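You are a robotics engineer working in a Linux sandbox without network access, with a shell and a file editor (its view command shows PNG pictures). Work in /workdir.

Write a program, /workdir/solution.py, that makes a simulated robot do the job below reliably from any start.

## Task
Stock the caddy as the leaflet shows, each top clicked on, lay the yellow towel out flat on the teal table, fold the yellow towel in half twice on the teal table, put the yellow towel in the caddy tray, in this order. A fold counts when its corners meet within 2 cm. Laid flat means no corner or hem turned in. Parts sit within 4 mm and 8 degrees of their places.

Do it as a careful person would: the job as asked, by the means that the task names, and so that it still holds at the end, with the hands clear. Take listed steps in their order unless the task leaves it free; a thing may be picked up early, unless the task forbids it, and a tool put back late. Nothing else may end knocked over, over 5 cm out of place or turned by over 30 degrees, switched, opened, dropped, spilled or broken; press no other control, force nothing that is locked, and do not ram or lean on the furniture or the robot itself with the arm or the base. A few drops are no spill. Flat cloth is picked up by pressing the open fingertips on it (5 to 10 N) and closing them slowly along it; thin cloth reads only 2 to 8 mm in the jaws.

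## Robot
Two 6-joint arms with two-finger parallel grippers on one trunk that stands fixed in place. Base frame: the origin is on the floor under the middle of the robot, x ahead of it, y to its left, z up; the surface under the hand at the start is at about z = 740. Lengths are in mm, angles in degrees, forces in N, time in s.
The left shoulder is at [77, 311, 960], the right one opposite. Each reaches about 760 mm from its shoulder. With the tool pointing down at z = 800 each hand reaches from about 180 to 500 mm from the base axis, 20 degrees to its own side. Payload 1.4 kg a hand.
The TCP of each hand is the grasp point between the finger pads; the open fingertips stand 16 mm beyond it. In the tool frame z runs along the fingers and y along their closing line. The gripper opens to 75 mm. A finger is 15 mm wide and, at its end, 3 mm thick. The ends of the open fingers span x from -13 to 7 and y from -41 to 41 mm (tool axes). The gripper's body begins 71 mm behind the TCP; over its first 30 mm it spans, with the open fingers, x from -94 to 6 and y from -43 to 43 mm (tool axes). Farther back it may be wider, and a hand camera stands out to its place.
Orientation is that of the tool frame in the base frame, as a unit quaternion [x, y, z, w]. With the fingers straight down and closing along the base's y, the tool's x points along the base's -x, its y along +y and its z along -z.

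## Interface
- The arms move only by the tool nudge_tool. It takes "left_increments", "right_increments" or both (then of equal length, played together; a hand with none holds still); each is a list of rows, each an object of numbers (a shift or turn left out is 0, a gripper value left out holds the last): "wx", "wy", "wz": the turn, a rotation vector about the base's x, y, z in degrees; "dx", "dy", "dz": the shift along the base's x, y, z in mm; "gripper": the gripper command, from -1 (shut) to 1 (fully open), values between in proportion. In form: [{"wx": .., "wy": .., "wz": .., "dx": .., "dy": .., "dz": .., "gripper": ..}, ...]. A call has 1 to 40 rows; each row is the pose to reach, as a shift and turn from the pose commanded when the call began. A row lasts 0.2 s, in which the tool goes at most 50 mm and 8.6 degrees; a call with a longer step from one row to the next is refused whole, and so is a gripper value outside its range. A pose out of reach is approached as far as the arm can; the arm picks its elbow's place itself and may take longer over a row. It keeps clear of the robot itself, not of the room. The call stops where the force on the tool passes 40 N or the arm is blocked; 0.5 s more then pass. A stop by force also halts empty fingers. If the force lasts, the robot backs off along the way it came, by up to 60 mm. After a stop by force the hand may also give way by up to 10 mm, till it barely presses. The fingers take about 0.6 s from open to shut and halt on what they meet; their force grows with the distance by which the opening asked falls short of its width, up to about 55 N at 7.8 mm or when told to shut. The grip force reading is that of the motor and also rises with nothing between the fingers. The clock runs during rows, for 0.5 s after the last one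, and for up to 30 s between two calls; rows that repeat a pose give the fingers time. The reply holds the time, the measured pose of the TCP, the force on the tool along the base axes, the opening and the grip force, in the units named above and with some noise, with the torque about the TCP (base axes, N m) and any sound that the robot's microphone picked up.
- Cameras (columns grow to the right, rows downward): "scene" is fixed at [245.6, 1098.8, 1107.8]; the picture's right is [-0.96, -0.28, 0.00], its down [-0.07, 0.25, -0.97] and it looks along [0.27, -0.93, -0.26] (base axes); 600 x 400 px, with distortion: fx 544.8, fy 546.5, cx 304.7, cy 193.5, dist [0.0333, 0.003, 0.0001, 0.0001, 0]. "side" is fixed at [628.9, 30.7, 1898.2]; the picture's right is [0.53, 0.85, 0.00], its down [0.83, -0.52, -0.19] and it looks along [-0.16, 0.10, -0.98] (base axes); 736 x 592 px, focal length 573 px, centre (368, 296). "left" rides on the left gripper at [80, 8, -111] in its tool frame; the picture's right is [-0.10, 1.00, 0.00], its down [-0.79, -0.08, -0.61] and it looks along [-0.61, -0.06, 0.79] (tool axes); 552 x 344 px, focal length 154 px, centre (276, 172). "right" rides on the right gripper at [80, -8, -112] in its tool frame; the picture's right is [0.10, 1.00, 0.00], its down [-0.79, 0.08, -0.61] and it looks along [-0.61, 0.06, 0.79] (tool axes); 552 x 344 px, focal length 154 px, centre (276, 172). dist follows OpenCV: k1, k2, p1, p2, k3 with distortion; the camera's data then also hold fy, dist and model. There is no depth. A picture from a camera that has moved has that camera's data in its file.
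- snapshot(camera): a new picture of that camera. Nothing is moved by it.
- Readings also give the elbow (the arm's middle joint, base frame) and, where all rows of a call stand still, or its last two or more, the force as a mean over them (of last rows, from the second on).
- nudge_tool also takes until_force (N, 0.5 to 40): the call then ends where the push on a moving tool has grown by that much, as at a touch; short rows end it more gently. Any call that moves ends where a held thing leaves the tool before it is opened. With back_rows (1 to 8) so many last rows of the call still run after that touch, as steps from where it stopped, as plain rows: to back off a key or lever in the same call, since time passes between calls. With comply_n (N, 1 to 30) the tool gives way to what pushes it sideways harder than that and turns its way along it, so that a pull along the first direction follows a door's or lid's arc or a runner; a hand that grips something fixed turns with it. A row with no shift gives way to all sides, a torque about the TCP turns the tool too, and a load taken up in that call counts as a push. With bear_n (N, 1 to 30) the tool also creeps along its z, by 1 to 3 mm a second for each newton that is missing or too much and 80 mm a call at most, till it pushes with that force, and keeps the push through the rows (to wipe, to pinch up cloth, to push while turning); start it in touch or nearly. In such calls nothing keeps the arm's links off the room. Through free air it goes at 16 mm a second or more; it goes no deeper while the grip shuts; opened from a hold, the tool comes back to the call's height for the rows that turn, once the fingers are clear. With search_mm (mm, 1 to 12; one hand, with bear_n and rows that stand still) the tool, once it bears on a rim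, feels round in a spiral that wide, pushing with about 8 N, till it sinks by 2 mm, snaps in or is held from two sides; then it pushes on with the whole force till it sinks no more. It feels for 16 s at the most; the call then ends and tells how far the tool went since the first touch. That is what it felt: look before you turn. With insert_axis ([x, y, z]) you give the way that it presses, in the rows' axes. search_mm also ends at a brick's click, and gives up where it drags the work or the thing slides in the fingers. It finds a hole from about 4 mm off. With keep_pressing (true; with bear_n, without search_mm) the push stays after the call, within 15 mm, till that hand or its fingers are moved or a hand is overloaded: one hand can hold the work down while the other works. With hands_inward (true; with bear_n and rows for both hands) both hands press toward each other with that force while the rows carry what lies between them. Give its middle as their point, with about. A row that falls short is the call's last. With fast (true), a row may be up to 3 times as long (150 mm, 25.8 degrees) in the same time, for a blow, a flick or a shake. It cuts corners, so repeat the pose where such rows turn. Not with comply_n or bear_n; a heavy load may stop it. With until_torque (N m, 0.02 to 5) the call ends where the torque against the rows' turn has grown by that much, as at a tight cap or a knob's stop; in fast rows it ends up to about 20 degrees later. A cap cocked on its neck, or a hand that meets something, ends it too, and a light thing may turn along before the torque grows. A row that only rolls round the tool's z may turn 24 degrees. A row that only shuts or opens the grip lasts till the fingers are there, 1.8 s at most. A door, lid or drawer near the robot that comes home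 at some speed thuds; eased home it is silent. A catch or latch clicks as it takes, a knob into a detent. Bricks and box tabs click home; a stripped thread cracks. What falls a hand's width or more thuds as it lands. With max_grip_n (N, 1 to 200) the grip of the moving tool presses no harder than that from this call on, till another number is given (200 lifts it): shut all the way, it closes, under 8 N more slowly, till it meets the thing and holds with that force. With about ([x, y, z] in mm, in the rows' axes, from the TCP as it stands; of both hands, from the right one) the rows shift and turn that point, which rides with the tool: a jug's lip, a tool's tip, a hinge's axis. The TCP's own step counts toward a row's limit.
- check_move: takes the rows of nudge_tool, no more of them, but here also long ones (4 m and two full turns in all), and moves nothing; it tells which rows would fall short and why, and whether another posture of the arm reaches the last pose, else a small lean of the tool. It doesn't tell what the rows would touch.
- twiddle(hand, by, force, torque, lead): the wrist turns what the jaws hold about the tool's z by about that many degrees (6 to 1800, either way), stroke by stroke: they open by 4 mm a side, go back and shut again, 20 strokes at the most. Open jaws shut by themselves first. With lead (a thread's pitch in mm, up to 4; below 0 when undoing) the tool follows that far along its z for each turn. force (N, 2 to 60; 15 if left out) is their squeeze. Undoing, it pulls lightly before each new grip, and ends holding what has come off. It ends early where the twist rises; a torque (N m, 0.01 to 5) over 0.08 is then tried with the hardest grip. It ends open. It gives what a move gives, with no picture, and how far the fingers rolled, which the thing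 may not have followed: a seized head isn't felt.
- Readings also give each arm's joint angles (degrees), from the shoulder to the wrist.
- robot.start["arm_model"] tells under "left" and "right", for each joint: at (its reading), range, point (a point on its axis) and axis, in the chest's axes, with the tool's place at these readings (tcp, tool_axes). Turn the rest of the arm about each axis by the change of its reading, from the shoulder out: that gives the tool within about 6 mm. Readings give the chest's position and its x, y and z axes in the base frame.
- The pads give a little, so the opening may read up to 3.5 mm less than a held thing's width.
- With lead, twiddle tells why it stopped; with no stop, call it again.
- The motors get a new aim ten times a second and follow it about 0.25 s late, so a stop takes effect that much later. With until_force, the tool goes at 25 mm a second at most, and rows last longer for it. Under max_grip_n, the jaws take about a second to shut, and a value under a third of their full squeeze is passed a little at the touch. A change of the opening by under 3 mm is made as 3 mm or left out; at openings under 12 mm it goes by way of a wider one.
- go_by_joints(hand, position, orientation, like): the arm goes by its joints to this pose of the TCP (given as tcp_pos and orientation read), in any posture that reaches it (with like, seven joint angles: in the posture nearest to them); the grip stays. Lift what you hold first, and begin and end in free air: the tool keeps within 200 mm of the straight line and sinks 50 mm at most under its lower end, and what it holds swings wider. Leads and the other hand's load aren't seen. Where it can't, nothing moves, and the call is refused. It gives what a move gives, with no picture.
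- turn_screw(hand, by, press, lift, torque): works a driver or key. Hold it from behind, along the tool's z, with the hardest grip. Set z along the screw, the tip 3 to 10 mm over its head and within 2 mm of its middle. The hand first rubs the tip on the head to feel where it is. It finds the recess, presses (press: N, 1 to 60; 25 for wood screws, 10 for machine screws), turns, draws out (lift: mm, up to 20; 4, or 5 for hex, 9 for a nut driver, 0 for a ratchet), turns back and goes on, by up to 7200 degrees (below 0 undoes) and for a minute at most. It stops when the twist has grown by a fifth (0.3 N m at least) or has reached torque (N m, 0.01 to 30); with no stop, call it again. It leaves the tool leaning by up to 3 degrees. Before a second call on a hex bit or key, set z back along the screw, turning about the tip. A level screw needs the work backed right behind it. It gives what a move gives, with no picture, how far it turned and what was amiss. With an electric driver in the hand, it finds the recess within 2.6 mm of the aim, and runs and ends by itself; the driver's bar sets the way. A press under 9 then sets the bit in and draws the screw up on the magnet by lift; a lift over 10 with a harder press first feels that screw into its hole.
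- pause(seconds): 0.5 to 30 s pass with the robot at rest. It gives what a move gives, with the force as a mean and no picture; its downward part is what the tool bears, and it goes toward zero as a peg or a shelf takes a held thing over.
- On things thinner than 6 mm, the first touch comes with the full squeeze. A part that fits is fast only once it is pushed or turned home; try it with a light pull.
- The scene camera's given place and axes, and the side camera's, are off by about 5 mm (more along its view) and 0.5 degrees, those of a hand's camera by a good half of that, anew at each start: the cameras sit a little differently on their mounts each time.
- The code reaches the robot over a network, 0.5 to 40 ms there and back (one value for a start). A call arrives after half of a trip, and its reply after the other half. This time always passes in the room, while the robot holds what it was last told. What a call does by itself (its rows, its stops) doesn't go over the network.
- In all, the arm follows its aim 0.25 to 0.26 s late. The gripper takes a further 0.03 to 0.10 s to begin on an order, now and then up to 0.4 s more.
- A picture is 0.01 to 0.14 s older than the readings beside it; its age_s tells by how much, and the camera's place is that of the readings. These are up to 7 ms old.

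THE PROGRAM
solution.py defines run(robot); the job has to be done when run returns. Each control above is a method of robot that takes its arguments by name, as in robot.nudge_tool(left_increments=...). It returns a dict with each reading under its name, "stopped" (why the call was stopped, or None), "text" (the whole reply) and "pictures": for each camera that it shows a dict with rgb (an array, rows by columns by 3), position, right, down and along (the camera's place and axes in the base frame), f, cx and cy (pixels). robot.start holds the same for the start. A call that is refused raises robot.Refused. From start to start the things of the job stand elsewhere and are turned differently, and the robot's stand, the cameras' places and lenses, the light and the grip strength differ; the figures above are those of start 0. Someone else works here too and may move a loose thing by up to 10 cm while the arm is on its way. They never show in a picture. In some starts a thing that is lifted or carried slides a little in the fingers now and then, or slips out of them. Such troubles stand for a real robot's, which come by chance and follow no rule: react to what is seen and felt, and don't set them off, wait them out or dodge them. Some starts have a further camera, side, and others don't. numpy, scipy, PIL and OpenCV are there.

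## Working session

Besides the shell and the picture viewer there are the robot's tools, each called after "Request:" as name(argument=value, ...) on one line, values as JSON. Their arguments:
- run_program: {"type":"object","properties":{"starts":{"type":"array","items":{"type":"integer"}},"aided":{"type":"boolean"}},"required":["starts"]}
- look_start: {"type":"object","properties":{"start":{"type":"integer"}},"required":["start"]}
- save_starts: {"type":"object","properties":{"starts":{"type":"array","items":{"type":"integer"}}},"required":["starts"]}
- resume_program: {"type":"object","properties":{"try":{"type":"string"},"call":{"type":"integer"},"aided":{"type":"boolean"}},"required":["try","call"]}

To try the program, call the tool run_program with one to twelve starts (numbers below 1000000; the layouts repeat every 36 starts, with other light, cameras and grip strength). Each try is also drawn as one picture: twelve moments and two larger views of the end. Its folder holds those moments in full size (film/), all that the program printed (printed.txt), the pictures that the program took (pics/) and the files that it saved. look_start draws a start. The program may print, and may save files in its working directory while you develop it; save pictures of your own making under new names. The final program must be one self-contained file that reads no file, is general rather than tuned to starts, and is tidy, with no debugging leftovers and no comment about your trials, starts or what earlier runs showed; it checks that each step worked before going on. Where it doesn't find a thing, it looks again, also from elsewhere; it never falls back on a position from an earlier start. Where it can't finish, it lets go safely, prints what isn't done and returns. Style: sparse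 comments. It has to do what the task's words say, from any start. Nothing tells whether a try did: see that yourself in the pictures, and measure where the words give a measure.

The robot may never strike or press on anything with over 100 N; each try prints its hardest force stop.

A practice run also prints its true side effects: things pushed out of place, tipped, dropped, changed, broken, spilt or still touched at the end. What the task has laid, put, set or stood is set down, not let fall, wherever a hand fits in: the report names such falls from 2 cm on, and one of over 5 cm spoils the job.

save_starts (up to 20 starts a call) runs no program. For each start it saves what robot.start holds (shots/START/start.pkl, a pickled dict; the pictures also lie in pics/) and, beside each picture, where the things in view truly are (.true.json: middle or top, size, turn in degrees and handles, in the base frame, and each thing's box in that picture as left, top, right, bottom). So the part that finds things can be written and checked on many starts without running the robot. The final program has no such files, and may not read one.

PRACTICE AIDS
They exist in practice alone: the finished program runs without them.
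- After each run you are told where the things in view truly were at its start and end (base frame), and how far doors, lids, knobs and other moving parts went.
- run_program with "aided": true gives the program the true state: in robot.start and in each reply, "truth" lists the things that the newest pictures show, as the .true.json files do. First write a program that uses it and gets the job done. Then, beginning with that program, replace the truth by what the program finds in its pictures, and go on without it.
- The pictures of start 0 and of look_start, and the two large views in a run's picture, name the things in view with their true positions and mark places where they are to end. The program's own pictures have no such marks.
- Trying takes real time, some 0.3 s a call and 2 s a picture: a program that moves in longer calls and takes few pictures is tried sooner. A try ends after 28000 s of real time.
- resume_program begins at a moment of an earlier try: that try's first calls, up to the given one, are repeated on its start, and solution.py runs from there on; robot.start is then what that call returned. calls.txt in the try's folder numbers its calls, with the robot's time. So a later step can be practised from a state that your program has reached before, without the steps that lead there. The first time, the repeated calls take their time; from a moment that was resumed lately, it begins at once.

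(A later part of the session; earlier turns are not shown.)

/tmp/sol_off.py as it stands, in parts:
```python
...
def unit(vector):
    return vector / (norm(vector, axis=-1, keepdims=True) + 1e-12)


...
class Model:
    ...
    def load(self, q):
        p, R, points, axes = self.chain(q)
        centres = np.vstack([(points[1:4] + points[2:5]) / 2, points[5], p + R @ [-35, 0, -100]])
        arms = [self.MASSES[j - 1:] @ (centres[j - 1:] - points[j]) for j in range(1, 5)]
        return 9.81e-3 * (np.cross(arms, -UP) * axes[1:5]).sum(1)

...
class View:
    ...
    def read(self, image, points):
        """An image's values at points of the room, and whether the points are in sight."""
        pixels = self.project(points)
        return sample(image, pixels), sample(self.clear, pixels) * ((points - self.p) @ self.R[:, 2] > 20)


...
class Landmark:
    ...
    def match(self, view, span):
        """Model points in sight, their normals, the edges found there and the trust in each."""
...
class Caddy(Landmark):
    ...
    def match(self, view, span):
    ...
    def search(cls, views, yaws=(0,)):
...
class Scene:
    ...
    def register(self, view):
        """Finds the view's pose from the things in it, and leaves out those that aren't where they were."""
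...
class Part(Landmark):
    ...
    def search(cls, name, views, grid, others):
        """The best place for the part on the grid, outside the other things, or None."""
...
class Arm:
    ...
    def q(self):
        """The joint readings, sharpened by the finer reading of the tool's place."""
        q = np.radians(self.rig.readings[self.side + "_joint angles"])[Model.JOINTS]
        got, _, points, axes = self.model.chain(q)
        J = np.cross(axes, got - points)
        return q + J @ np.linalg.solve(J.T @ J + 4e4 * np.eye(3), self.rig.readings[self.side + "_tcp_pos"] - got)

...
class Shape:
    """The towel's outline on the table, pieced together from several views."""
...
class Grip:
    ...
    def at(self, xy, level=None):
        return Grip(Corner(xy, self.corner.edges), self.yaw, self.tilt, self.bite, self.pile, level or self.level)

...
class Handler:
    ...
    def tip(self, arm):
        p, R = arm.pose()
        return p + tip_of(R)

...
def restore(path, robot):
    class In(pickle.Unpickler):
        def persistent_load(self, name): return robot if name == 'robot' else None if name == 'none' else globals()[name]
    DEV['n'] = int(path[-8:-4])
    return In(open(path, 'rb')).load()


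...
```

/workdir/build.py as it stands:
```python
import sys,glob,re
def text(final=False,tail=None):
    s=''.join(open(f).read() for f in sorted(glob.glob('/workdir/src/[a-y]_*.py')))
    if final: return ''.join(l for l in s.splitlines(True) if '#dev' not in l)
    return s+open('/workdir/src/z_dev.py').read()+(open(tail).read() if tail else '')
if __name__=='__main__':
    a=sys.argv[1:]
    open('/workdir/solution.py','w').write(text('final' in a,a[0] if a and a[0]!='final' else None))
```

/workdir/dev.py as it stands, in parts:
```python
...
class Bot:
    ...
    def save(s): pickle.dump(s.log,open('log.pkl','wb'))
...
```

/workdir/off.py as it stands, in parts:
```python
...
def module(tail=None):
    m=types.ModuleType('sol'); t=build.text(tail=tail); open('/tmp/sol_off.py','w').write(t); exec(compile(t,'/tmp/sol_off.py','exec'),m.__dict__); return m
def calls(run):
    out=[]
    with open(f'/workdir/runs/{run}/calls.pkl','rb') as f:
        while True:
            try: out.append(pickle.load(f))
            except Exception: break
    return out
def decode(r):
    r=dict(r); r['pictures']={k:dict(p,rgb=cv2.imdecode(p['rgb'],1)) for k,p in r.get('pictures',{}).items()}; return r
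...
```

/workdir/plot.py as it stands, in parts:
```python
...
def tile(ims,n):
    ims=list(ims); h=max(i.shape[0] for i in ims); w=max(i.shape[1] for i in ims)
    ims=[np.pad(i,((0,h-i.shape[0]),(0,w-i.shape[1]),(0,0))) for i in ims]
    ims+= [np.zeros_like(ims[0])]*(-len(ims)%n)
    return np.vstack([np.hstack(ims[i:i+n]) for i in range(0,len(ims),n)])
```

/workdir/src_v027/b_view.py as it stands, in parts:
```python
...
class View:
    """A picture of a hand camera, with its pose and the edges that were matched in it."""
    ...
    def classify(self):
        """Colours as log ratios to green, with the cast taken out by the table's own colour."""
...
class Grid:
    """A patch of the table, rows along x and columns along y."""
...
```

```bash
cd /workdir && for s in 11 7 16; do echo == $s; grep -E "checkpoint|survey|\] over|\] end" runs/027_start$s/notes.txt | cut -c1-50 | tr '\n' ';' | sed 's/checkpoint //g'; echo; done; python3 ff.py '027*' '026*' | cut -c1-190
```

```text
== 11
[21 28s 73r] survey caddy [363.3 305.7  -0. ] off ;[21 28s 73r] bottle;[41 60s 143r] cap;[63 88s 222r] applicator;[82 109s 265r] grip;[111 144s 339r] tin;[129 170s 388r] lid;[151 197s 456r] pass;[181 248s 683r] pass;[207 292s 827r] pass;[224 319s 921r] over [('left', 4.3, array([285.,  ;[225 322s 929r] pass;[237 351s 1003r] pass;[244 363s 1023r] fold again;[251 379s 1068r] bends [111, 112, 107, 103, 90, 73;[254 386s 1107r] over [('right', 6.7, array([ 384.;[255 389s 1120r] pass;[258 395s 1129r] stow;[277 439s 1283r] end (441 429 19) (455 433 13) (41;
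== 7
[21 28s 60r] survey caddy [368.8 356.8   0. ] off ;[21 28s 60r] bottle;[43 61s 128r] cap;[69 96s 230r] applicator;[87 116s 292r] grip;[111 145s 352r] tin;[133 168s 405r] lid;[156 194s 466r] pass;[187 245s 684r] pass;[214 289s 849r] pass;[231 315s 933r] over [('left', 2.6, array([274.,  ;[232 318s 942r] pass;[247 356s 1042r] pass;[250 362s 1052r] fold again;[257 378s 1097r] bends [111, 117, 114, 112, 103, 8;[260 385s 1140r] over [('right', 6.7, array([ 359.;[261 389s 1156r] pass;[264 395s 1168r] stow;[283 439s 1341r] end (270 483 11) (270 459 32) (28;
== 16
[21 28s 68r] survey caddy [319.3 254.    0. ] off ;[21 28s 68r] bottle;[35 58s 125r] bottle;[56 86s 201r] cap;[78 114s 286r] applicator;[99 137s 337r] grip;[101 141s 344r] grip;[106 146s 355r] grip;[130 177s 423r] tin;[149 200s 469r] lid;[176 230s 546r] pass;[194 281s 683r] pass;[221 336s 884r] pass;[246 381s 1036r] pass;[270 427s 1218r] pass;[295 468s 1365r] pass;[323 519s 1590r] pass;[347 557s 1751r] pass;[374 607s 1917r] pass;
027/10  l  -27 31 0.97 29 tw -130    1  0 w 2.7 low [276.  72.] tip [ 14. -28.  14.] top@over [ 20. -26.  16.] low moved [-29.  -5.] [-9.  0.] top-low [-7. 14. 16.] 15
027/10  r   34 18 0.97 29 tw  111    1  0 w 2.0 low [ 267. -252.] tip [17. 29. 10.] top@over [22. 28. 17.] low moved [13.  2.] [2. 2.] top-low [-9. 16. 11.] 18
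027/11  l  -30 25 0.97 29 tw -126    1  0 w 4.3 low [274.  82.] tip [ 11. -25.  11.] top@over [ 22. -20.  15.] low moved [-4. -4.] [-3.  1.] top-low [17.  4. 23.] 17
027/11  r   31 25 0.97 29 tw  114    1  0 w 2.7 low [ 265. -246.] tip [14. 25.  8.] top@over [19. 22. 15.] low moved [ 4. -2.] [1. 1.] top-low [ 4. 13. 11.] 13
027/14  l  -16 37 0.87 29 tw -150    1  0 w 3.5 low [282.  74.] tip [ 13. -29.  14.] top@over [ 21. -26.  12.] low moved [-7. -4.] [-2.  0.] top-low [-20.   6.  11.] 20
027/14  r   34 18 0.97 29 tw  109    1  0 w 2.5 low [ 279. -255.] tip [23. 30. 10.] top@over [28. 27. 17.] low moved [-1.  1.] [1. 0.] top-low [-5. 12.  7.] 13
027/28  l  -31 43 0.97 29 tw -124    1  0 w 2.7 low [340.  87.] tip [ 14. -24.  15.] top@over [ 18. -22.  18.] low moved [-2. -3.] [-3.  1.] top-low [-17.   6.   3.] 18
027/28  r   29 31 0.97 29 tw  115    1  0 w 2.7 low [ 330. -240.] tip [19. 32. 12.] top@over [23. 27. 19.] low moved [ 7. -1.] [-7.  0.] top-low [-21.  14.   2.] 25
027/33  l  -19 37 0.87 29 tw -140 0.75  0 w 2.5 low [259. -16.] tip [ 16. -28.  14.] top@over [ 16. -28.  21.] low moved [ 0. -1.] [-3.  1.] top-low [-15.   3.   0.] 15
027/33  r   36 25 0.97 29 tw  111    1  0 w 4.0 low [ 274. -343.] tip [20. 30. 11.] top@over [22. 25. 11.] low moved [3. 1.] [-23.   0.] top-low [-25.  12.   7.] 27
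027/7   l  -32 25 0.97 29 tw -115    1  0 w 2.6 low [267.  89.] tip [  7. -20.   9.] top@over [ 17. -14.  14.] low moved [1. 0.] [ 0. -2.] top-low [ 6. -5. 11.] 7
027/7   r   21 18 0.87 29 tw  139    1  0 w 3.8 low [ 274. -239.] tip [ 8. 26.  8.] top@over [12. 23.  7.] low moved [4. 4.] [-1. -2.] top-low [ 5.  8. 23.] 9
027/8   l  -13 37 0.87 29 tw -153    1  0 w 3.5 low [293.  55.] tip [  8. -25.  13.] top@over [ 15. -24.   9.] low moved [-2. -1.] [-6. -1.] top-low [-3.  6. 22.] 6
027/8   r   33 25 0.97 29 tw  113    1  0 w 3.1 low [ 300. -269.] tip [15. 29.  9.] top@over [19. 26.  8.] low moved [5. 0.] [-1.  0.] top-low [-1. 11. 19.] 11
027/9   l  -49 37 1.00 29 tw  -86    1  0 w 2.3 low [281.  50.] tip [ 12. -18.   9.] top@over [ 20. -11.  11.] low moved [7. 2.] [1. 0.] top-low [ 3. -5. 14.] 5
027/9   r   29 18 0.97 29 tw  117    1  0 w 3.2 low [ 278. -274.] tip [14. 28. 10.] top@over [17. 26.  7.] low moved [-2.  5.] [-2. -2.] top-low [13. 10. 23.] 16
026/0   l  -15 25 0.87 29 tw -148 0.50 24 w 2.0 low [260.  76.] tip [  9. -22.  13.] top@over [  8. -22.  19.] low moved [-4. -5.] [2. 1.] top-low [-12.  -9.   4.] 15
026/0   r   20 18 0.87 29 tw  142    1  0 w 2.6 low [ 276. -252.] tip [11. 33. 11.] top@over [14. 29. 24.] low moved [-1.  0.] [-9. -2.] top-low [-2.  1. 18.] 2
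026/1   l  -31 25 0.97 29 tw -119 0.75  0 w 2.5 low [254.  97.] tip [  9. -21.   8.] top@over [ 14. -12.  16.] low moved [ 1. -1.] [5. 0.] top-low [ 0. -2. 10.] 2
026/1   r   16 18 0.87 29 tw  149    1  0 w 3.7 low [ 266. -231.] tip [ 7. 27.  9.] top@over [10. 25.  8.] low moved [0. 6.] [ 5. -3.] top-low [-9.  8. 23.] 12
026/1   l  -34 31 0.97 29 tw -125    1 12 w 2.9 low [287.  77.] tip [  7. -18.  10.] top@over [ 16. -10.  19.] low moved [-3. -1.] [1. 1.] top-low [ 8.  1. 13.] 8
026/1   r   25 18 0.97 29 tw  117 0.75  0 w 1.6 low [ 252. -246.] tip [13. 25.  8.] top@over [13. 26. 19.] low moved [-3.  1.] [ 2. -1.] top-low [ 2.  7. 12.] 7
026/12  l  -58 31 0.97 29 tw  -72    0  0 w 2.5 low [264.  38.] tip [ 15. -10.  10.] top@over [ 15. -11.  11.] low moved [-3. -2.] [-1. -2.] top-low [ 6.  3. 13.] 6
026/12  r   32 10 0.97 29 tw  111    1  0 w 2.8 low [ 247. -289.] tip [11. 26.  8.] top@over [11. 27. 20.] low moved [2. 6.] [ 1. -1.] top-low [ 2.  7. 15.] 7
026/15  l  -45 43 1.00 29 tw  -92    1  0 w 1.7 low [263. -60.] tip [ 12. -19.  10.] top@over [ 16. -15.  15.] low moved [-8. -7.] [1. 3.] top-low [15.  3. 15.] 15
026/15  r   35 18 0.97 29 tw  109    1 12 w 2.6 low [ 258. -388.] tip [13. 28.  9.] top@over [10. 22. 17.] low moved [-1.  0.] [3. 1.] top-low [ 0.  8. 14.] 8
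026/15  l  -47 43 1.00 29 tw  -85    1  0 w 2.9 low [267. -72.] tip [ 19. -20.  10.] top@over [ 21. -19.  13.] low moved [-2. -3.] [-3.  1.] top-low [ 0. -1. 11.] 1
026/15  r   34 25 0.97 29 tw  113    1 12 w 3.8 low [ 275. -402.] tip [19. 32. 12.] top@over [19. 26. 12.] low moved [1. 5.] [-4.  2.] top-low [-14.  10.  15.] 17
026/18  l  -35 25 0.97 29 tw -110 0.75  0 w 1.2 low [261.  87.] tip [ 12. -23.   9.] top@over [ 16. -14.  15.] low moved [ 3. -1.] [2. 1.] top-low [ 3. -3. 11.] 4
026/18  r   38 25 0.97 29 tw  107    1  0 w 4.1 low [ 271. -241.] tip [11. 24. 10.] top@over [17. 21.  9.] low moved [2. 1.] [-2. -1.] top-low [ 8.  9. 22.] 12
026/2   l  -11 37 0.87 36 tw -167 0.50 24 w 4.2 low [272. -12.] tip [  2. -28.  10.] top@over [  1. -25.  20.] low moved [-3. -2.] [-1.  0.] top-low [-5. -2. 15.] 5
026/2   r   16 18 0.87 29 tw  143    1 12 w 1.0 low [ 253. -339.] tip [13. 29. 10.] top@over [16. 22. 10.] low moved [-7.  1.] [-13.   0.] top-low [-11.  11.   9.] 15
026/22  l  -17 43 0.87 29 tw -144 0.75  0 w 2.9 low [266. -75.] tip [ 13. -29.  12.] top@over [ 13. -30.  24.] low moved [-9. -6.] [-6.  5.] top-low [-25.  -1.  -5.] 25
026/22  r   22 25 0.87 29 tw  137    1 12 w 3.2 low [ 281. -402.] tip [11. 32. 11.] top@over [13. 20. 11.] low moved [1. 0.] [-24.   3.] top-low [-31.  11. -12.] 32
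026/22  l  -12 43 0.87 29 tw -152    1  0 w 3.4 low [281. -61.] tip [  9. -30.  15.] top@over [ 17. -30.  15.] low moved [ 0. -3.] [-5.  7.] top-low [ 3. -1. 23.] 3
026/22  r   33 31 0.97 29 tw  117    1 24 w 2.7 low [ 293. -388.] tip [13. 27.  8.] top@over [11. 19. 15.] low moved [ 9. -3.] [-9.  9.] top-low [-7.  9. 15.] 11
026/27  l  -30 37 0.97 29 tw -124    1 24 w 2.7 low [326.  91.] tip [ 10. -24.  13.] top@over [ 11. -19.  22.] low moved [-3. -3.] [0. 0.] top-low [ 2.  2. 14.] 2
026/27  r   31 31 0.97 29 tw  114    1 12 w 2.7 low [ 314. -236.] tip [11. 27.  9.] top@over [12. 24. 17.] low moved [6. 1.] [ 1. -1.] top-low [-1. 14. 13.] 14
026/3   l  -31 31 0.97 29 tw -121    1  0 w 2.0 low [274.  72.] tip [ 10. -19.  12.] top@over [ 17. -16.   9.] low moved [0. 0.] [-1.  1.] top-low [ 2. -3. 21.] 3
026/3   r   33 18 0.97 29 tw  111    1 12 w 2.6 low [ 276. -253.] tip [14. 31.  9.] top@over [15. 25. 24.] low moved [4. 2.] [-8. -4.] top-low [-3. 11. 10.] 11
026/3   l  -38 31 0.97 29 tw -109 0.75  0 w 3.3 low [257.  72.] tip [ 12. -19.  10.] top@over [ 14. -16.  21.] low moved [ 4. -2.] [ 0. -1.] top-low [-1.  5. 14.] 5
026/3   r   32 10 0.97 29 tw  111 0.75  0 w 2.6 low [ 249. -254.] tip [ 9. 28.  7.] top@over [10. 28. 16.] low moved [ 8. -1.] [0. 0.] top-low [-12.  11.  11.] 16
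026/4   l  -20 37 0.87 29 tw -137    1 12 w 3.2 low [313.  48.] tip [ 11. -24.  12.] top@over [ 24. -18.  14.] low moved [ 3. -2.] [1. 0.] top-low [-2. -2. 16.] 2
026/4   r   35 37 0.97 29 tw  116    1 24 w 3.6 low [ 336. -279.] tip [18. 31. 14.] top@over [24. 26. 15.] low moved [6. 2.] [-14.  -5.] top-low [-21.   7.   9.] 22
026/5   l  -30 25 0.97 29 tw -120 0.50 24 w 2.2 low [245.  72.] tip [ 10. -18.  13.] top@over [ 10. -17.  21.] low moved [ 4. -3.] [-2.  1.] top-low [-6.  0. 12.] 6
026/5   r   36 18 0.97 29 tw  110    1  0 w 2.9 low [ 255. -255.] tip [14. 29. 11.] top@over [16. 28. 23.] low moved [-4.  3.] [ 3. -2.] top-low [-10.   7.   8.] 12
026/6   l  -14 25 0.87 29 tw -153 0.50 24 w 2.3 low [252.  51.] tip [  5. -20.   9.] top@over [  5. -16.  13.] low moved [-4. -3.] [5. 3.] top-low [-2. -3. 11.] 3
026/6   r   31 18 0.97 29 tw  116    1  0 w 4.0 low [ 261. -278.] tip [13. 31.  8.] top@over [18. 25.  7.] low moved [-3.  6.] [-1. -1.] top-low [16.  8. 23.] 17
```

```bash
cd /workdir && cat pics.py | head -30; ls runs/027_start11/*.png | sed 's/.*\///' | tr '\n' ' '; python3 pics.py 4 400 '027_start11:022*_shape*' '027_start33:*_shape*' 2>&1 | tail -3
```

```text
import sys,glob,cv2,plot,os,numpy as np
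# usage: pics.py cols width run:pattern[,pattern] ...   (hand pictures cropped to the middle)
cols,W=int(sys.argv[1]),int(sys.argv[2]); ims=[]
for a in sys.argv[3:]:
    run,pat=a.split(':')
    for f in sorted(f for p in pat.split(',') for f in glob.glob(f'runs/{run}/[0-9][0-9][0-9][0-9]_{p}.png')):
        im=cv2.imread(f)
        if im.shape[1]==552: im=im[:300,126:426]
        elif 'scene' in f: im=im[40:300,170:430]
        elif os.environ.get('Z'): z=int(os.environ['Z']); im=im[z:-z,z:-z]
        im=cv2.resize(im,(W,W),interpolation=cv2.INTER_CUBIC if W>im.shape[0] else cv2.INTER_AREA)
        cv2.putText(im,run.split('start')[1]+':'+os.path.basename(f)[1:-4],(3,12),0,.42,(255,255,255)); ims.append(im)
cv2.imwrite('v/a.png',plot.tile(ims,cols))
0154_shape.png 0163_taken_left.png 0164_taken_right.png 0174_taut_left.png 0175_taut_right.png 0176_taut_scene.png 0179_laid_left.png 0180_laid_right.png 0187_shape.png 0195_taken_left.png 0196_taken_right.png 0200_taut_left.png 0201_taut_right.png 0202_taut_scene.png 0205_laid_left.png 0206_laid_right.png 0210_shape.png 0219_taken_left.png 0220_taken_right.png 0222_over_left.png 0223_over_right.png 0224_over_scene.png 0228_shape.png 0235_taken_right.png 0244_shape.png 0251_taken_right.png 0253_over_right.png 0254_over_scene.png 0258_shape.png 0265_taken_left.png 0269_carried_left.png 0270_carried_scene.png 0272_intray_left.png 0277_end.png film.png     ims=list(ims); h=max(i.shape[0] for i in ims); w=max(i.shape[1] for i in ims)
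                     ~~~^^^^^^^^^^^^^^^^^^^^^^^^^
ValueError: max() iterable argument is empty
```

```bash
cd /workdir && for s in 11 33 28 9 14 10; do grep -A12 -E "\] over \[\('left" runs/027_start$s/notes.txt | grep -m1 "\] shape" | cut -c1-100; done; cat > t60.py <<'E'
import re,glob,cv2,plot,sys
ims=[]
for s in (11,33,28,9,14,10):
    L=open(f'runs/027_start{s}/notes.txt').read().splitlines()
    i=[k for k,l in enumerate(L) if "] over [('left" in l][0]
    n=[int(l[1:].split()[0]) for l in L[i:] if '] shape' in l][0]
    im=cv2.imread(f'runs/027_start{s}/{n:04d}_shape.png'); im=cv2.resize(im[80:320,40:360],None,fx=1.7,fy=1.7,interpolation=cv2.INTER_CUBIC); cv2.putText(im,str(s),(3,14),0,.5,(255,255,255)); ims.append(im)
cv2.imwrite('v/a.png',plot.tile(ims,3))
E
python3 t60.py
```

```text
[228 326s 937r] shape (274 -234 11) (270 -247 6) (267 79 3) (284 83 23) open 0.53 top 23.00 area 0.5
[279 432s 1165r] shape (254 -342 3) (229 -330 7) (241 -13 0) (256 -16 3) open 0.53 top 21.00 area 0.
[270 414s 1054r] shape (335 85 3) (330 -241 3) (309 -227 2) (318 91 3) open 0.53 top 17.00 area 0.54
[291 439s 1271r] shape (292 47 14) (287 -261 23) (274 -271 8) (289 52 8) open 0.51 top 23.00 area 0.
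[249 366s 980r] shape (274 -242 7) (279 -254 3) (273 70 3) (253 76 11) open 0.51 top 27.00 area 0.52
[236 318s 945r] shape (238 67 4) (282 -248 3) (273 -232 11) (231 81 16) open 0.51 top 18.00 area 0.5
```

View /workdir/v/a.png

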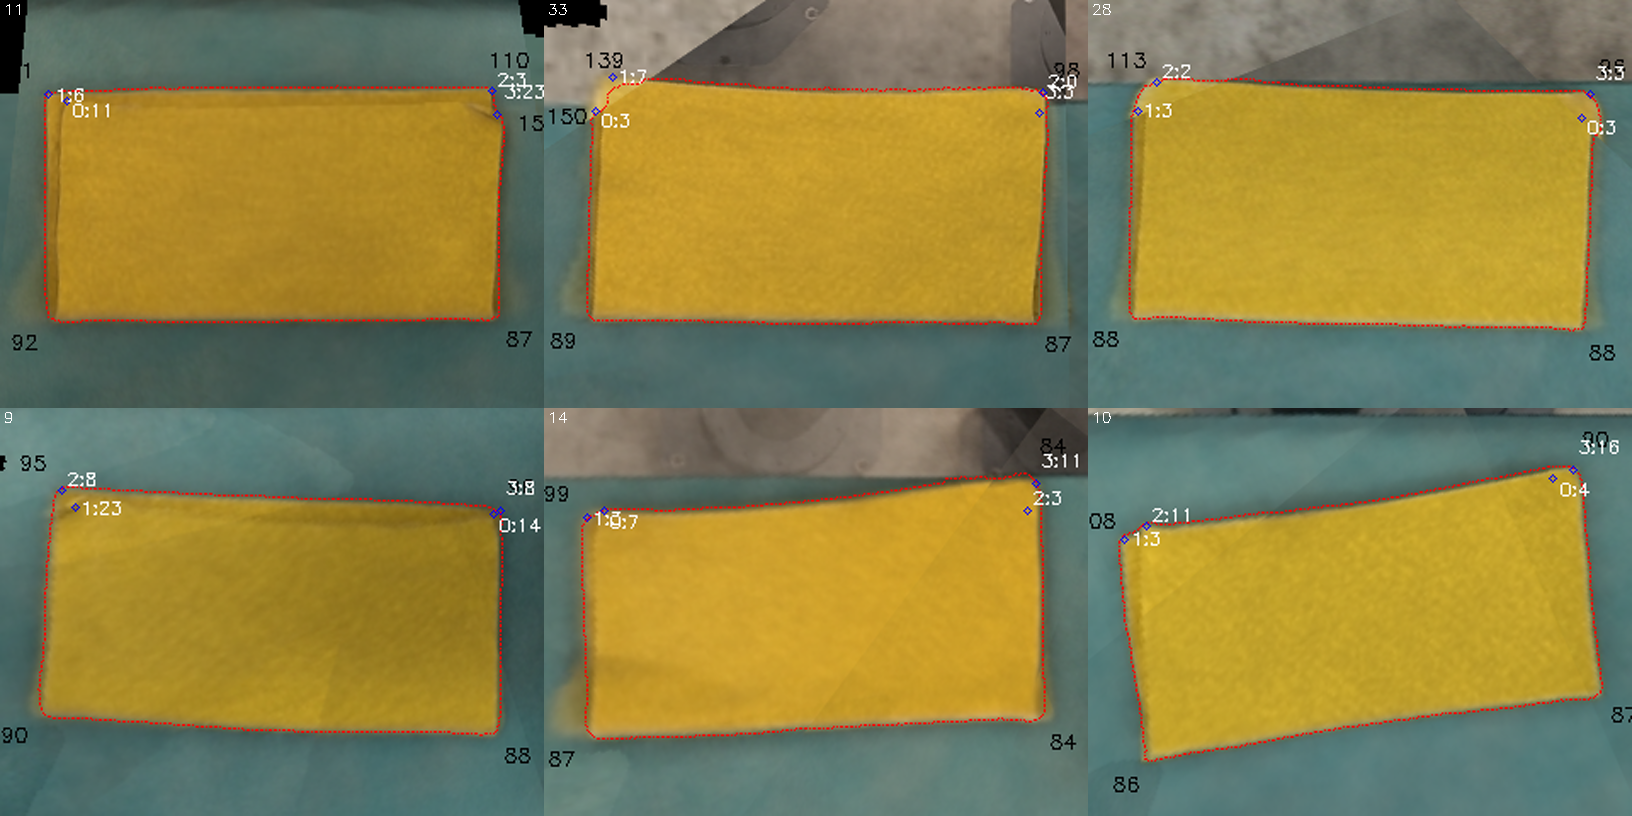

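```bash
cd /workdir && cat off.py | head -60; grep -n "class View" -A70 src/b_view.py | head -120; ls runs/027_start11/views* runs/026_start3/views*; grep -l views_ t*.py
```

```text
import os; os.environ['OMP_NUM_THREADS']='1'; os.environ['OPENBLAS_NUM_THREADS']='1'
import build,types,pickle,sys,numpy as np,cv2
def module(tail=None):
    m=types.ModuleType('sol'); t=build.text(tail=tail); open('/tmp/sol_off.py','w').write(t); exec(compile(t,'/tmp/sol_off.py','exec'),m.__dict__); return m
def calls(run):
    out=[]
    with open(f'/workdir/runs/{run}/calls.pkl','rb') as f:
        while True:
            try: out.append(pickle.load(f))
            except Exception: break
    return out
def decode(r):
    r=dict(r); r['pictures']={k:dict(p,rgb=cv2.imdecode(p['rgb'],1)) for k,p in r.get('pictures',{}).items()}; return r
class End(BaseException): pass
class Replay:
    class Refused(Exception): pass
    def __init__(s,run,m,stop=None):
        s.c=calls(run); s.m=m; s.start=decode(s.c[0][2]); s.i=0; s.stop=stop or len(s.c); m.DEV['n']=0; s.see(s.start)
    def see(s,r):
        if 'truth' in r: s.m.DEV['truth']={t['name']:t for t in r['truth']}
        s.m.DEV['time']=r.get('time',s.m.DEV['time'])
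    def __getattr__(s,name):
        def call(**a):
            s.i+=1; s.m.DEV['n']=s.i
            if s.i>=min(s.stop+1,len(s.c)): raise End('end')
            n,aa,r=s.c[s.i]
            if n!=name or aa.get('camera')!=a.get('camera'): raise End(f'diverged at {s.i}: {n} vs {name}')
            if 'refused' in r: raise s.Refused(r['refused'])
            s.see(r); return decode(r)
        return call
69:class View:
70-    """A picture of a hand camera, with its pose and the edges that were matched in it."""
71-
72-    TEAL = np.array([-0.31, -0.02])
73-    # Ranges of red, blue and lightness.
74-    SHADES = {"teal": ((-9, -0.16), (-0.15, 0.2), (-1.2, 9)), "wood": ((0.15, 0.6), (-0.7, -0.2), (-9, 9)),
75-              "yellow": ((-0.1, 0.45), (-9, -0.65), (-9, 9)), "cream": ((-0.14, 0.18), (-0.65, -0.22), (0.15, 9)),
76-              "white": ((-0.12, 0.15), (-0.2, 0.1), (-0.05, 9)), "grey": ((-0.12, 0.2), (-0.15, 0.1), (-9, -0.05)),
77-              "green": ((-9, -0.1), (-9, -0.16), (-9, 9)), "purple": ((0.05, 9), (0.3, 9), (-9, 9)),
78-              "black": ((-0.15, 0.2), (-0.2, 0.15), (-9, 0.3)), "navy": ((-0.15, 0.35), (0.15, 0.9), (-9, 0)),
79-              "orange": ((0.55, 9), (-9, -0.2), (-9, 9))}
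80-
81-    def __init__(self, model, q, opening, picture):
82-        self.model, self.q, self.opening = model, q, opening
83-        self.focal, self.centre = picture["f"], np.array([picture["cx"], picture["cy"]])
84-        self.rgb = picture["rgb"].astype(np.float32)
85-        self.play, self.marks = np.zeros(6), []
86-        self.place()
87-        self.mask_hand()
88-        self.classify()
89-
90-    def place(self):
91-        p, R, self.slope = self.model.camera(self.q)
92-        self.p, self.R = p + self.play[:3], turn(self.play[3:]) @ R
93-        joints = self.slope[:, :6] * self.model.PLAY
94-        self.slack = joints @ joints.T + np.diag([0.3] * 3 + [5e-4] * 3) ** 2
95-
96-    def forget(self):
97-        self.rgb = self.clear = self.red = self.blue = self.light = self.teal = self.wood = None
98-
99-    def pixels(self, seen):
100-        return self.centre + self.focal * seen[..., :2] / np.maximum(seen[..., 2:], 1)
101-
102-    def project(self, points):
103-        return self.pixels((points - self.p) @ self.R)
104-
105-    def project_tool(self, points):
106-        shift, axes = self.model.eye()
107-        return self.pixels((points - shift) @ axes)
108-
109-    def rays(self, pixels):
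110-        return (pixels - self.centre) / self.focal @ self.R[:, :2].T + self.R[:, 2]
111-
112-    def tool(self):
113-        shift, axes = self.model.eye()
114-        R = self.R @ axes.T
115-        return self.p - R @ shift, R
116-
117-    def gradient(self, points, normals):
118-        """How far each point's image moves along its normal per mm that the point moves."""
119-        seen = (points - self.p) @ self.R
120-        across = np.c_[normals, -(normals * seen[:, :2]).sum(1) / seen[:, 2]]
121-        return self.focal / seen[:, 2:] * across @ self.R.T
122-
123-    def mask_hand(self):
124-        mask = np.zeros(self.rgb.shape[:2], np.uint8)
125-        mask[3:-3, 3:-3] = 1
126-        for corners in (finger(-1, self.opening), finger(1, self.opening), HAND):
127-            paint(mask, self.project_tool(corners), 0, 10 if self.model.fingers is None else 2)
128-        rays = self.rays(np.dstack(np.meshgrid(np.arange(mask.shape[1]), np.arange(mask.shape[0]))))
129-        self.clear = (mask * ~Trunk.hides(self.p, rays)).astype(np.float32)
130-
131-    def without(self, clouds):
132-        """The same view, blind where these convex things are."""
133-        view = copy.copy(self)
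134-        view.clear = self.clear.copy()
135-        for cloud in clouds:
136-            if ((cloud - self.p) @ self.R[:, 2]).min() > 10:
137-                paint(view.clear, self.project(cloud), 0, 1)
138-        return view
139-
runs/026_start3/views_0225.pkl
runs/026_start3/views_0297.pkl
runs/026_start3/views_0319.pkl
runs/026_start3/views_0466.pkl
runs/027_start11/views_0228.pkl
runs/027_start11/views_0244.pkl
runs/027_start11/views_0258.pkl
runs/027_start11/views_0277.pkl
```

```bash
cd /workdir && sed -n 139,238p src/b_view.py; cat > t61.py <<'E'
from off import *
import re,glob
m=module(); m.note=lambda *a:None
def pts(t): return np.array([[float(x) for x in q.split()] for q in re.findall(r'\((-?\d+ -?\d+ -?\d+)\)',t)])
def views(f):
    d=pickle.load(open(f,'rb')); out=[]
    for rgb,clear,p,R,focal,centre in d[:-2]:
        v=m.View.__new__(m.View); v.rgb=np.float32(rgb); v.clear=np.float32(clear); v.p,v.R,v.focal,v.centre=p,R,focal,centre; v.classify(); out.append(v)
    return out
if __name__=='__main__':
  rows=[]
  for run in sorted(glob.glob('runs/02[67]*')):
    L=[re.match(r'\[(\d+) \d+s \d+r\] (.*)',l) for l in open(run+'/notes.txt')]; L=[(int(q[1]),q[2]) for q in L if q]
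    for i,(n,t) in enumerate(L):
        if not t.startswith("over [('left"): continue
        before=[pts(x) for _,x in L[:i] if x.startswith('shape')][-1]
        nx=[(k,x) for k,x in L[i:] if x.startswith('shape')]
        if not nx: continue
        k,x=nx[0]; after=pts(x); top=float(re.search(r'top ([\d.]+)',x)[1])
        try: V=views(f'{run}/views_{k:04d}.pkl')
        except Exception as e: continue
        c=after[:,:2].mean(0)+[80,0]; s=m.Shape(V,m.Grid(c-300,c+300,2))
        near=np.argsort(before[:,0])[:2]; far=np.argsort(before[:,0])[2:]
        near=near[np.argsort(-before[near,1])]; far=far[np.argsort(-before[far,1])]
        o=after[near[1],:2]; v=m.unit(after[near[0],:2]-o); u=np.array([v[1],-v[0]])
        P=(s.outline-o)@np.c_[u,v]; out=[]
        for j,(lo,hi) in enumerate(((265,305),(25,65))):
            sel=(P[:,1]>lo)&(P[:,1]<hi)
            crease=np.median(P[sel&(P[:,0]>90),0]); hem=np.median(P[sel&(P[:,0]<90),0]); e=(after[far[j],:2]-after[near[j],:2])@u
            rows.append((crease,hem,e,after[far[j],2],top)); out.append('crease %5.1f hem %5.1f e %5.1f z %2d'%rows[-1][:4])
        print(run[5:].ljust(13),k,' | '.join(out),top)
  rows=np.array(rows); np.save('/tmp/rows.npy',rows)
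  A=np.c_[np.ones(len(rows)),rows[:,0]-170]; w=np.linalg.lstsq(A,rows[:,2],rcond=None)[0]; print(w,np.std(rows[:,2]),np.std(rows[:,2]-A@w))
E
python3 t61.py
```

```text
    def classify(self):
        """Colours as log ratios to green, with the cast taken out by the table's own colour."""
        logs = np.log(blur(self.rgb, 0.7) + 4)
        red, blue, light = logs[..., 0] - logs[..., 1], logs[..., 2] - logs[..., 1], logs[..., 1]
        table = (red < -0.15) & (np.abs(blue) < 0.2) & (light > 3.8) & (self.clear > 0)
        cast, level = np.zeros(2), np.log(110)
        if table.sum() > 2000:
            cast, level = [np.median(red[table]), np.median(blue[table])] - self.TEAL, np.percentile(light[table], 70)
        self.red, self.blue, self.light = red - np.float32(cast[0]), blue - np.float32(cast[1]), light - np.float32(level)
        self.teal, self.wood = self.shade("teal"), self.shade("wood")

    def shade(self, name):
        inside = np.ones(self.red.shape, bool)
        for channel, (low, high) in zip((self.red, self.blue, self.light), self.SHADES[name]):
            inside &= (channel > low) & (channel < high)
        if name == "black":
            inside |= self.light < -1.2
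        return inside.astype(np.float32)

    def cloth(self):
        return np.float32((self.red > -0.12) & (self.blue < -0.3) & (self.red < -0.08 - 0.4 * self.blue))

    def sees(self, points):
        return (sample(self.clear, self.project(points)) > 0.9) & ((points - self.p) @ self.R[:, 2] > 20)

    def across(self, points, tangents):
        at = self.project(points)
        along = unit(self.project(points + 0.5 * tangents) - at)
        return at, np.c_[-along[:, 1], along[:, 0]]

    def read(self, image, points):
        """An image's values at points of the room, and whether the points are in sight."""
        pixels = self.project(points)
        return sample(image, pixels), sample(self.clear, pixels) * ((points - self.p) @ self.R[:, 2] > 20)


class Grid:
    """A patch of the table, rows along x and columns along y."""

    def __init__(self, low, high, step):
        self.low, self.step = np.array(low, float), step
        x, y = (np.arange(a, b, step) for a, b in zip(low, high))
        self.xy = np.stack(np.meshgrid(x, y, indexing="ij"), axis=-1).astype(np.float32)

    def points(self, height):
        return np.dstack([self.xy, np.full(self.xy.shape[:2], TABLE + height, np.float32)])

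    def average(self, views, pick, height, doubt=0.2, radius=0.0):
        """The mean of what the views show on a level plane (or on the sides of cylinders with that radius),
        and how much of it they see."""
        points, total, weight = self.points(height), 0.0, 0.0
        for view in views:
            offset = view.p - points
            normals = unit(offset * [1, 1, 0]) if radius else UP
            values, seen = view.read(pick(view), points + radius * normals)
            facing = np.clip((unit(offset - radius * normals) * normals).sum(2), 0, 1)
            seen = (seen * (300 / norm(offset, axis=2)) ** 2 * facing).astype(np.float32)
            total, weight = total + values * (seen if values.ndim == 2 else seen[..., None]), weight + seen
        share = weight + doubt + 1e-6
        return total / (share if total.ndim == 2 else share[..., None]), weight / share

    def best(self, score):
        cell = np.unravel_index(np.argmax(score), score.shape)
        return self.xy[cell].astype(float), float(score[cell])

    def patch(self, radius):
        reach = self.step * np.ceil(radius / self.step)
        return Grid((-reach, -reach), (reach + self.step / 2, reach + self.step / 2), self.step).xy

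    def cells(self, xy):
        return ((np.asarray(xy) - self.low) / self.step)[..., ::-1]


def fit_fingers(views):
    """Finds the open fingers in the mean of the views: the fingertips' middle in the camera's frame."""
    view, image = views[0], np.mean([view.rgb for view in views], axis=0)
    inner = np.array([(-8.8, 0.8, 14.5), (-22.8, 0.8, -4.5), (-40.8, 0.8, -24.5)], float)
    outer = np.array([(4.2, 3.8, 14.5), (4.2, 8.6, -11.5), (4.2, 24.3, -48.5)], float)
    points, tangents = [], []
    for side in (-1, 1):
        for edge, way in ((inner, 1), (outer, -1)):
            edge = (edge + [0, view.opening / 2, 0]) * [1, side, 1]
            for a, b in zip(edge, edge[1:]):
                points.append(line(a, b, 10, 0.1))
                tangents.append(np.tile(unit(b - a) * side * way, (10, 1)))
    shift, axes = view.model.eye()
    points, tangents = (np.vstack(points) - shift) @ axes, np.vstack(tangents) @ axes
    along = unit(view.pixels(points + tangents) - view.pixels(points))
    normals, moved = np.c_[-along[:, 1], along[:, 0]], np.zeros(3)
    for span in (14, 10, 6, 4, 3, 2, 2):
        seen = points + moved
        at = view.pixels(seen)
        found, size = find_edges(image, at, normals, span, np.array([0, 0.5, 0.5]))
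        miss = ((found - at) * normals).sum(1)
        J = view.focal / seen[:, 2:] * np.c_[normals, -(normals * seen[:, :2]).sum(1) / seen[:, 2]]
        weight = (size > 5) / (1 + (miss / (0.4 * span)) ** 2)
        moved = moved + np.linalg.solve(J.T @ (J * weight[:, None]) + 0.02 * np.eye(3), J.T @ (weight * miss))
    if np.mean((size > 5) & (np.abs(miss) < 1)) > 0.6:
        view.model.fingers = (np.zeros(3) - shift) @ axes + moved
026_start0    387 crease 158.3 hem -11.7 e -12.2 z  4 | crease 163.7 hem  -5.4 e  -2.0 z 18 24.0
026_start1    236 crease 161.8 hem  -5.4 e  -0.1 z 10 | crease 154.1 hem  -9.5 e  -8.7 z 23 23.0
026_start1    361 crease 169.5 hem  -0.2 e   7.9 z 13 | crease 164.1 hem  -0.7 e   1.3 z 12 17.0
026_start12   274 crease 166.6 hem  -1.7 e   5.9 z 13 | crease 165.7 hem  -2.9 e   1.8 z 15 16.0
026_start15   292 crease 172.4 hem  -2.3 e  15.0 z 15 | crease 163.6 hem  -2.8 e   0.1 z 14 21.0
026_start15   475 crease 163.7 hem  -2.1 e  -0.0 z 11 | crease 161.0 hem  -9.4 e -13.7 z 15 21.0
026_start18   226 crease 165.1 hem  -4.2 e   3.0 z 11 | crease 165.7 hem  -3.2 e   8.1 z 22 22.0
026_start2    259 crease 165.9 hem  -4.3 e  -4.8 z 15 | crease 161.7 hem  -9.5 e -12.1 z  9 17.0
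026_start22   321 crease 151.6 hem -26.1 e -25.0 z -5 | crease 149.2 hem -31.5 e -30.8 z -12 20.0
026_start22   478 crease 165.4 hem  -6.2 e   2.9 z 23 | crease 165.6 hem  -7.0 e  -6.5 z 15 23.0
026_start27   256 crease 163.3 hem  -2.7 e   2.0 z 14 | crease 165.5 hem  -4.3 e  -1.1 z 13 17.0
026_start3    297 crease 166.6 hem  -4.9 e   2.0 z 21 | crease 165.4 hem  -6.2 e  -3.0 z 10 21.0
026_start3    466 crease 163.5 hem  -4.2 e  -1.1 z 14 | crease 158.2 hem  -9.9 e -12.1 z 11 23.0
026_start4    297 crease 162.4 hem  -7.5 e  -2.1 z 16 | crease 152.6 hem -23.9 e -20.8 z  9 25.0
026_start5    365 crease 160.6 hem  -7.5 e  -6.0 z 12 | crease 157.4 hem  -9.8 e  -9.8 z  8 23.0
026_start6    245 crease 162.2 hem  -3.1 e  -2.0 z 11 | crease 169.8 hem  -1.8 e  16.1 z 23 23.0
027_start10   236 crease 162.1 hem  -7.2 e  -5.0 z 16 | crease 162.6 hem  -6.1 e  -6.7 z 11 18.0
027_start11   228 crease 167.1 hem  -3.0 e  17.0 z 23 | crease 166.2 hem  -3.6 e   4.1 z 11 23.0
027_start14   249 crease 153.9 hem -24.7 e -19.9 z 11 | crease 162.1 hem  -5.3 e  -4.8 z  7 27.0
027_start28   270 crease 155.3 hem -18.9 e -17.1 z  3 | crease 152.3 hem -22.8 e -21.2 z  2 17.0
027_start33   279 crease 154.0 hem -19.1 e -15.0 z  0 | crease 153.9 hem -24.0 e -25.1 z  7 21.0
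027_start7    238 crease 165.6 hem  -3.9 e   5.9 z 11 | crease 159.6 hem  -5.3 e   5.2 z 23 24.0
027_start8    356 crease 161.9 hem  -9.1 e  -2.6 z 22 | crease 163.2 hem  -4.4 e  -0.4 z 19 25.0
027_start9    291 crease 164.0 hem  -3.9 e   3.2 z 14 | crease 166.8 hem  -2.6 e  12.5 z 23 23.0
[11.5  1.9] 10.781296143613543 4.594633536084511
```

```bash
cd /workdir && cat > t62.py <<'E'
import re,glob,cv2,plot,sys
ims=[]
for s in (11,33,28,14):
    l=sorted(glob.glob(f'runs/027_start{s}/*_over_left.png'))[0]; n=int(l.split('/')[-1][:4])
    for f in (l,f'runs/027_start{s}/{n+1:04d}_over_right.png',f'runs/027_start{s}/{n+2:04d}_over_scene.png'):
        im=cv2.imread(f); im=im[:344,24:576].copy() if 'scene' in f else im; cv2.putText(im,str(s),(3,14),0,.5,(255,255,255)); ims.append(im)
cv2.imwrite('v/a.png',plot.tile(ims,3))
E
python3 t62.py
```

```text
(no output)
```

View /workdir/v/a.png

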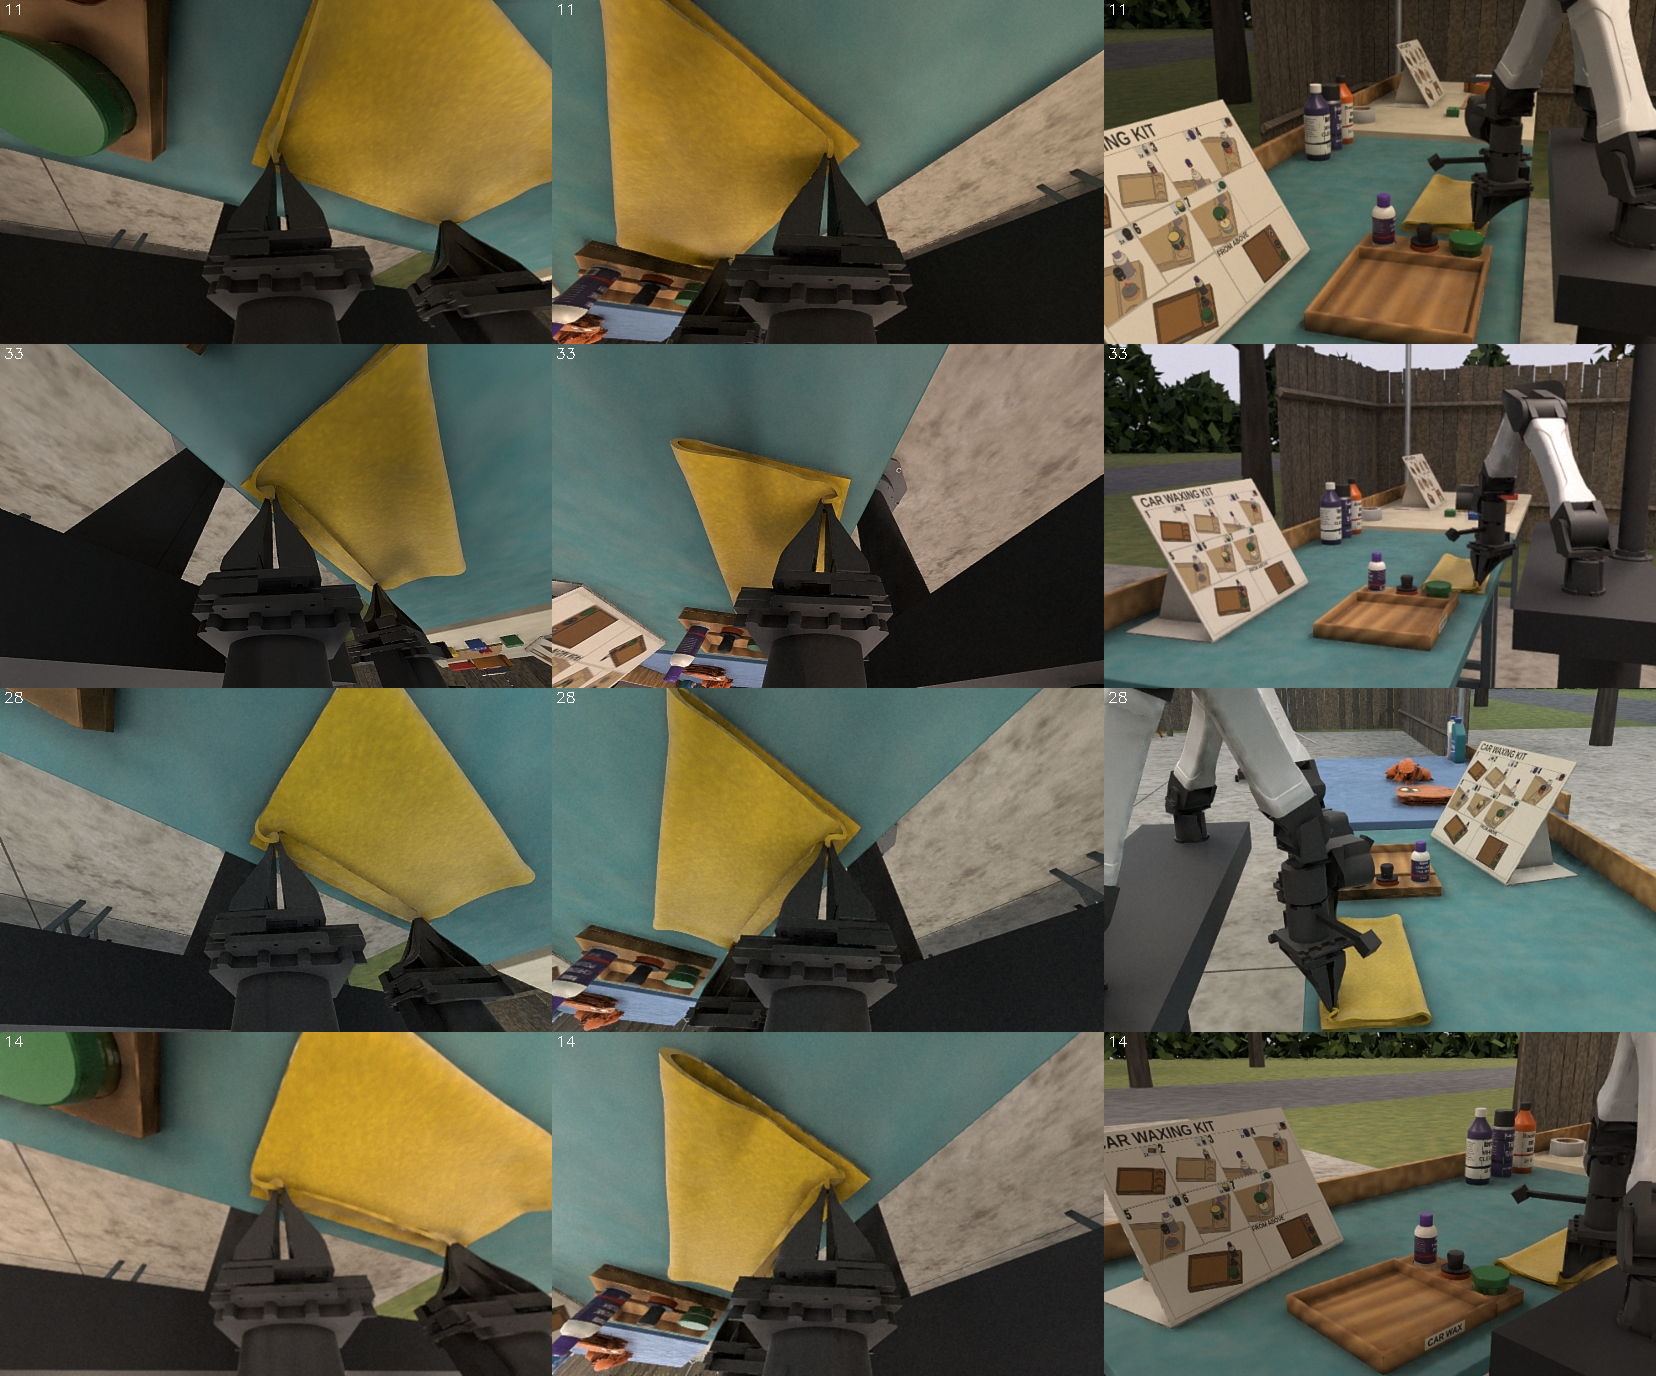

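```bash
cd /workdir && cat > t63.py <<'E'
from off import *
import re,glob
m=module(); m.note=lambda *a:None
def pts(t): return np.array([[float(x) for x in q.split()] for q in re.findall(r'\((-?\d+ -?\d+ -?\d+)\)',t)])
class Fake:
    class Refused(Exception): pass
out=[]
for run in sorted(glob.glob('runs/02[67]*')):
    L=[re.match(r'\[(\d+) \d+s \d+r\] (.*)',l) for l in open(run+'/notes.txt')]; L=[(int(q[1]),q[2]) for q in L if q]
    C=None
    for i,(n,t) in enumerate(L):
        if not t.startswith("over [('left"): continue
        before=[pts(x) for _,x in L[:i] if x.startswith('shape')][-1]
        nx=[(k,x) for k,x in L[i:] if x.startswith('shape')]
        if not nx: continue
        k,x=nx[0]; after=pts(x); at=pts(t)
        C=C or calls(run[5:])
        st=[k for k,x in L if x.startswith('checkpoint') and k>=n][0]
        h=m.restore(f'{run}/state_{st:04d}.pkl',Fake())
        V=[]
        for j,arm in ((n-2,h.left),(n-1,h.right)):
            r=decode(C[j][2]); h.rig.readings.update(r); v=m.View(arm.model,arm.q,arm.width,r['pictures'][arm.side]); p0=v.p.copy(); R0=v.R.copy()
            h.scene.register(v); V.append((np.uint8(v.rgb),np.uint8(v.clear),v.p,v.R,v.focal,v.centre,p0,R0,h.tip(arm)))
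        near=np.argsort(before[:,0])[:2]; far=np.argsort(before[:,0])[2:]
        near=near[np.argsort(-before[near,1])]; far=far[np.argsort(-before[far,1])]
        out.append((run[5:],n,V,before[[*near,*far]],at[[*near,*far]],after[[*near,*far]])); print(run,n,[(v[2]-v[6]).round(1) for v in V],flush=True)
pickle.dump(out,open('overs.pkl','wb'))
E
python3 t63.py 2>&1 | tail -30
```

```text
runs/026_start0 383 [array([0., 0., 0.]), array([0., 0., 0.])]
runs/026_start1 228 [array([0., 0., 0.]), array([0., 0., 0.])]
runs/026_start1 357 [array([0., 0., 0.]), array([0., 0., 0.])]
runs/026_start12 267 [array([0., 0., 0.]), array([0., 0., 0.])]
runs/026_start15 285 [array([0., 0., 0.]), array([0., 0., 0.])]
runs/026_start15 466 [array([0., 0., 0.]), array([0., 0., 0.])]
runs/026_start18 222 [array([0., 0., 0.]), array([0., 0., 0.])]
runs/026_start2 255 [array([0., 0., 0.]), array([0., 0., 0.])]
runs/026_start22 314 [array([ 0.9,  0.7, -0. ]), array([0., 0., 0.])]
runs/026_start22 471 [array([ 0.1,  0.1, -0. ]), array([0., 0., 0.])]
runs/026_start27 252 [array([0., 0., 0.]), array([0., 0., 0.])]
runs/026_start3 290 [array([0., 0., 0.]), array([0., 0., 0.])]
runs/026_start3 458 [array([0., 0., 0.]), array([0., 0., 0.])]
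runs/026_start4 293 [array([0., 0., 0.]), array([0., 0., 0.])]
runs/026_start5 361 [array([0., 0., 0.]), array([0., 0., 0.])]
runs/026_start6 238 [array([0., 0., 0.]), array([0., 0., 0.])]
runs/027_start10 232 [array([0., 0., 0.]), array([0., 0., 0.])]
runs/027_start11 224 [array([-0.2, -0.2, -0. ]), array([0., 0., 0.])]
runs/027_start14 242 [array([0.2, 0.2, 0. ]), array([0., 0., 0.])]
runs/027_start28 266 [array([0., 0., 0.]), array([0., 0., 0.])]
runs/027_start33 275 [array([0., 0., 0.]), array([0., 0., 0.])]
runs/027_start7 231 [array([0., 0., 0.]), array([0., 0., 0.])]
runs/027_start8 352 [array([0., 0., 0.]), array([0., 0., 0.])]
runs/027_start9 284 [array([0., 0., 0.]), array([-0.3, -0.1,  0. ])]
```

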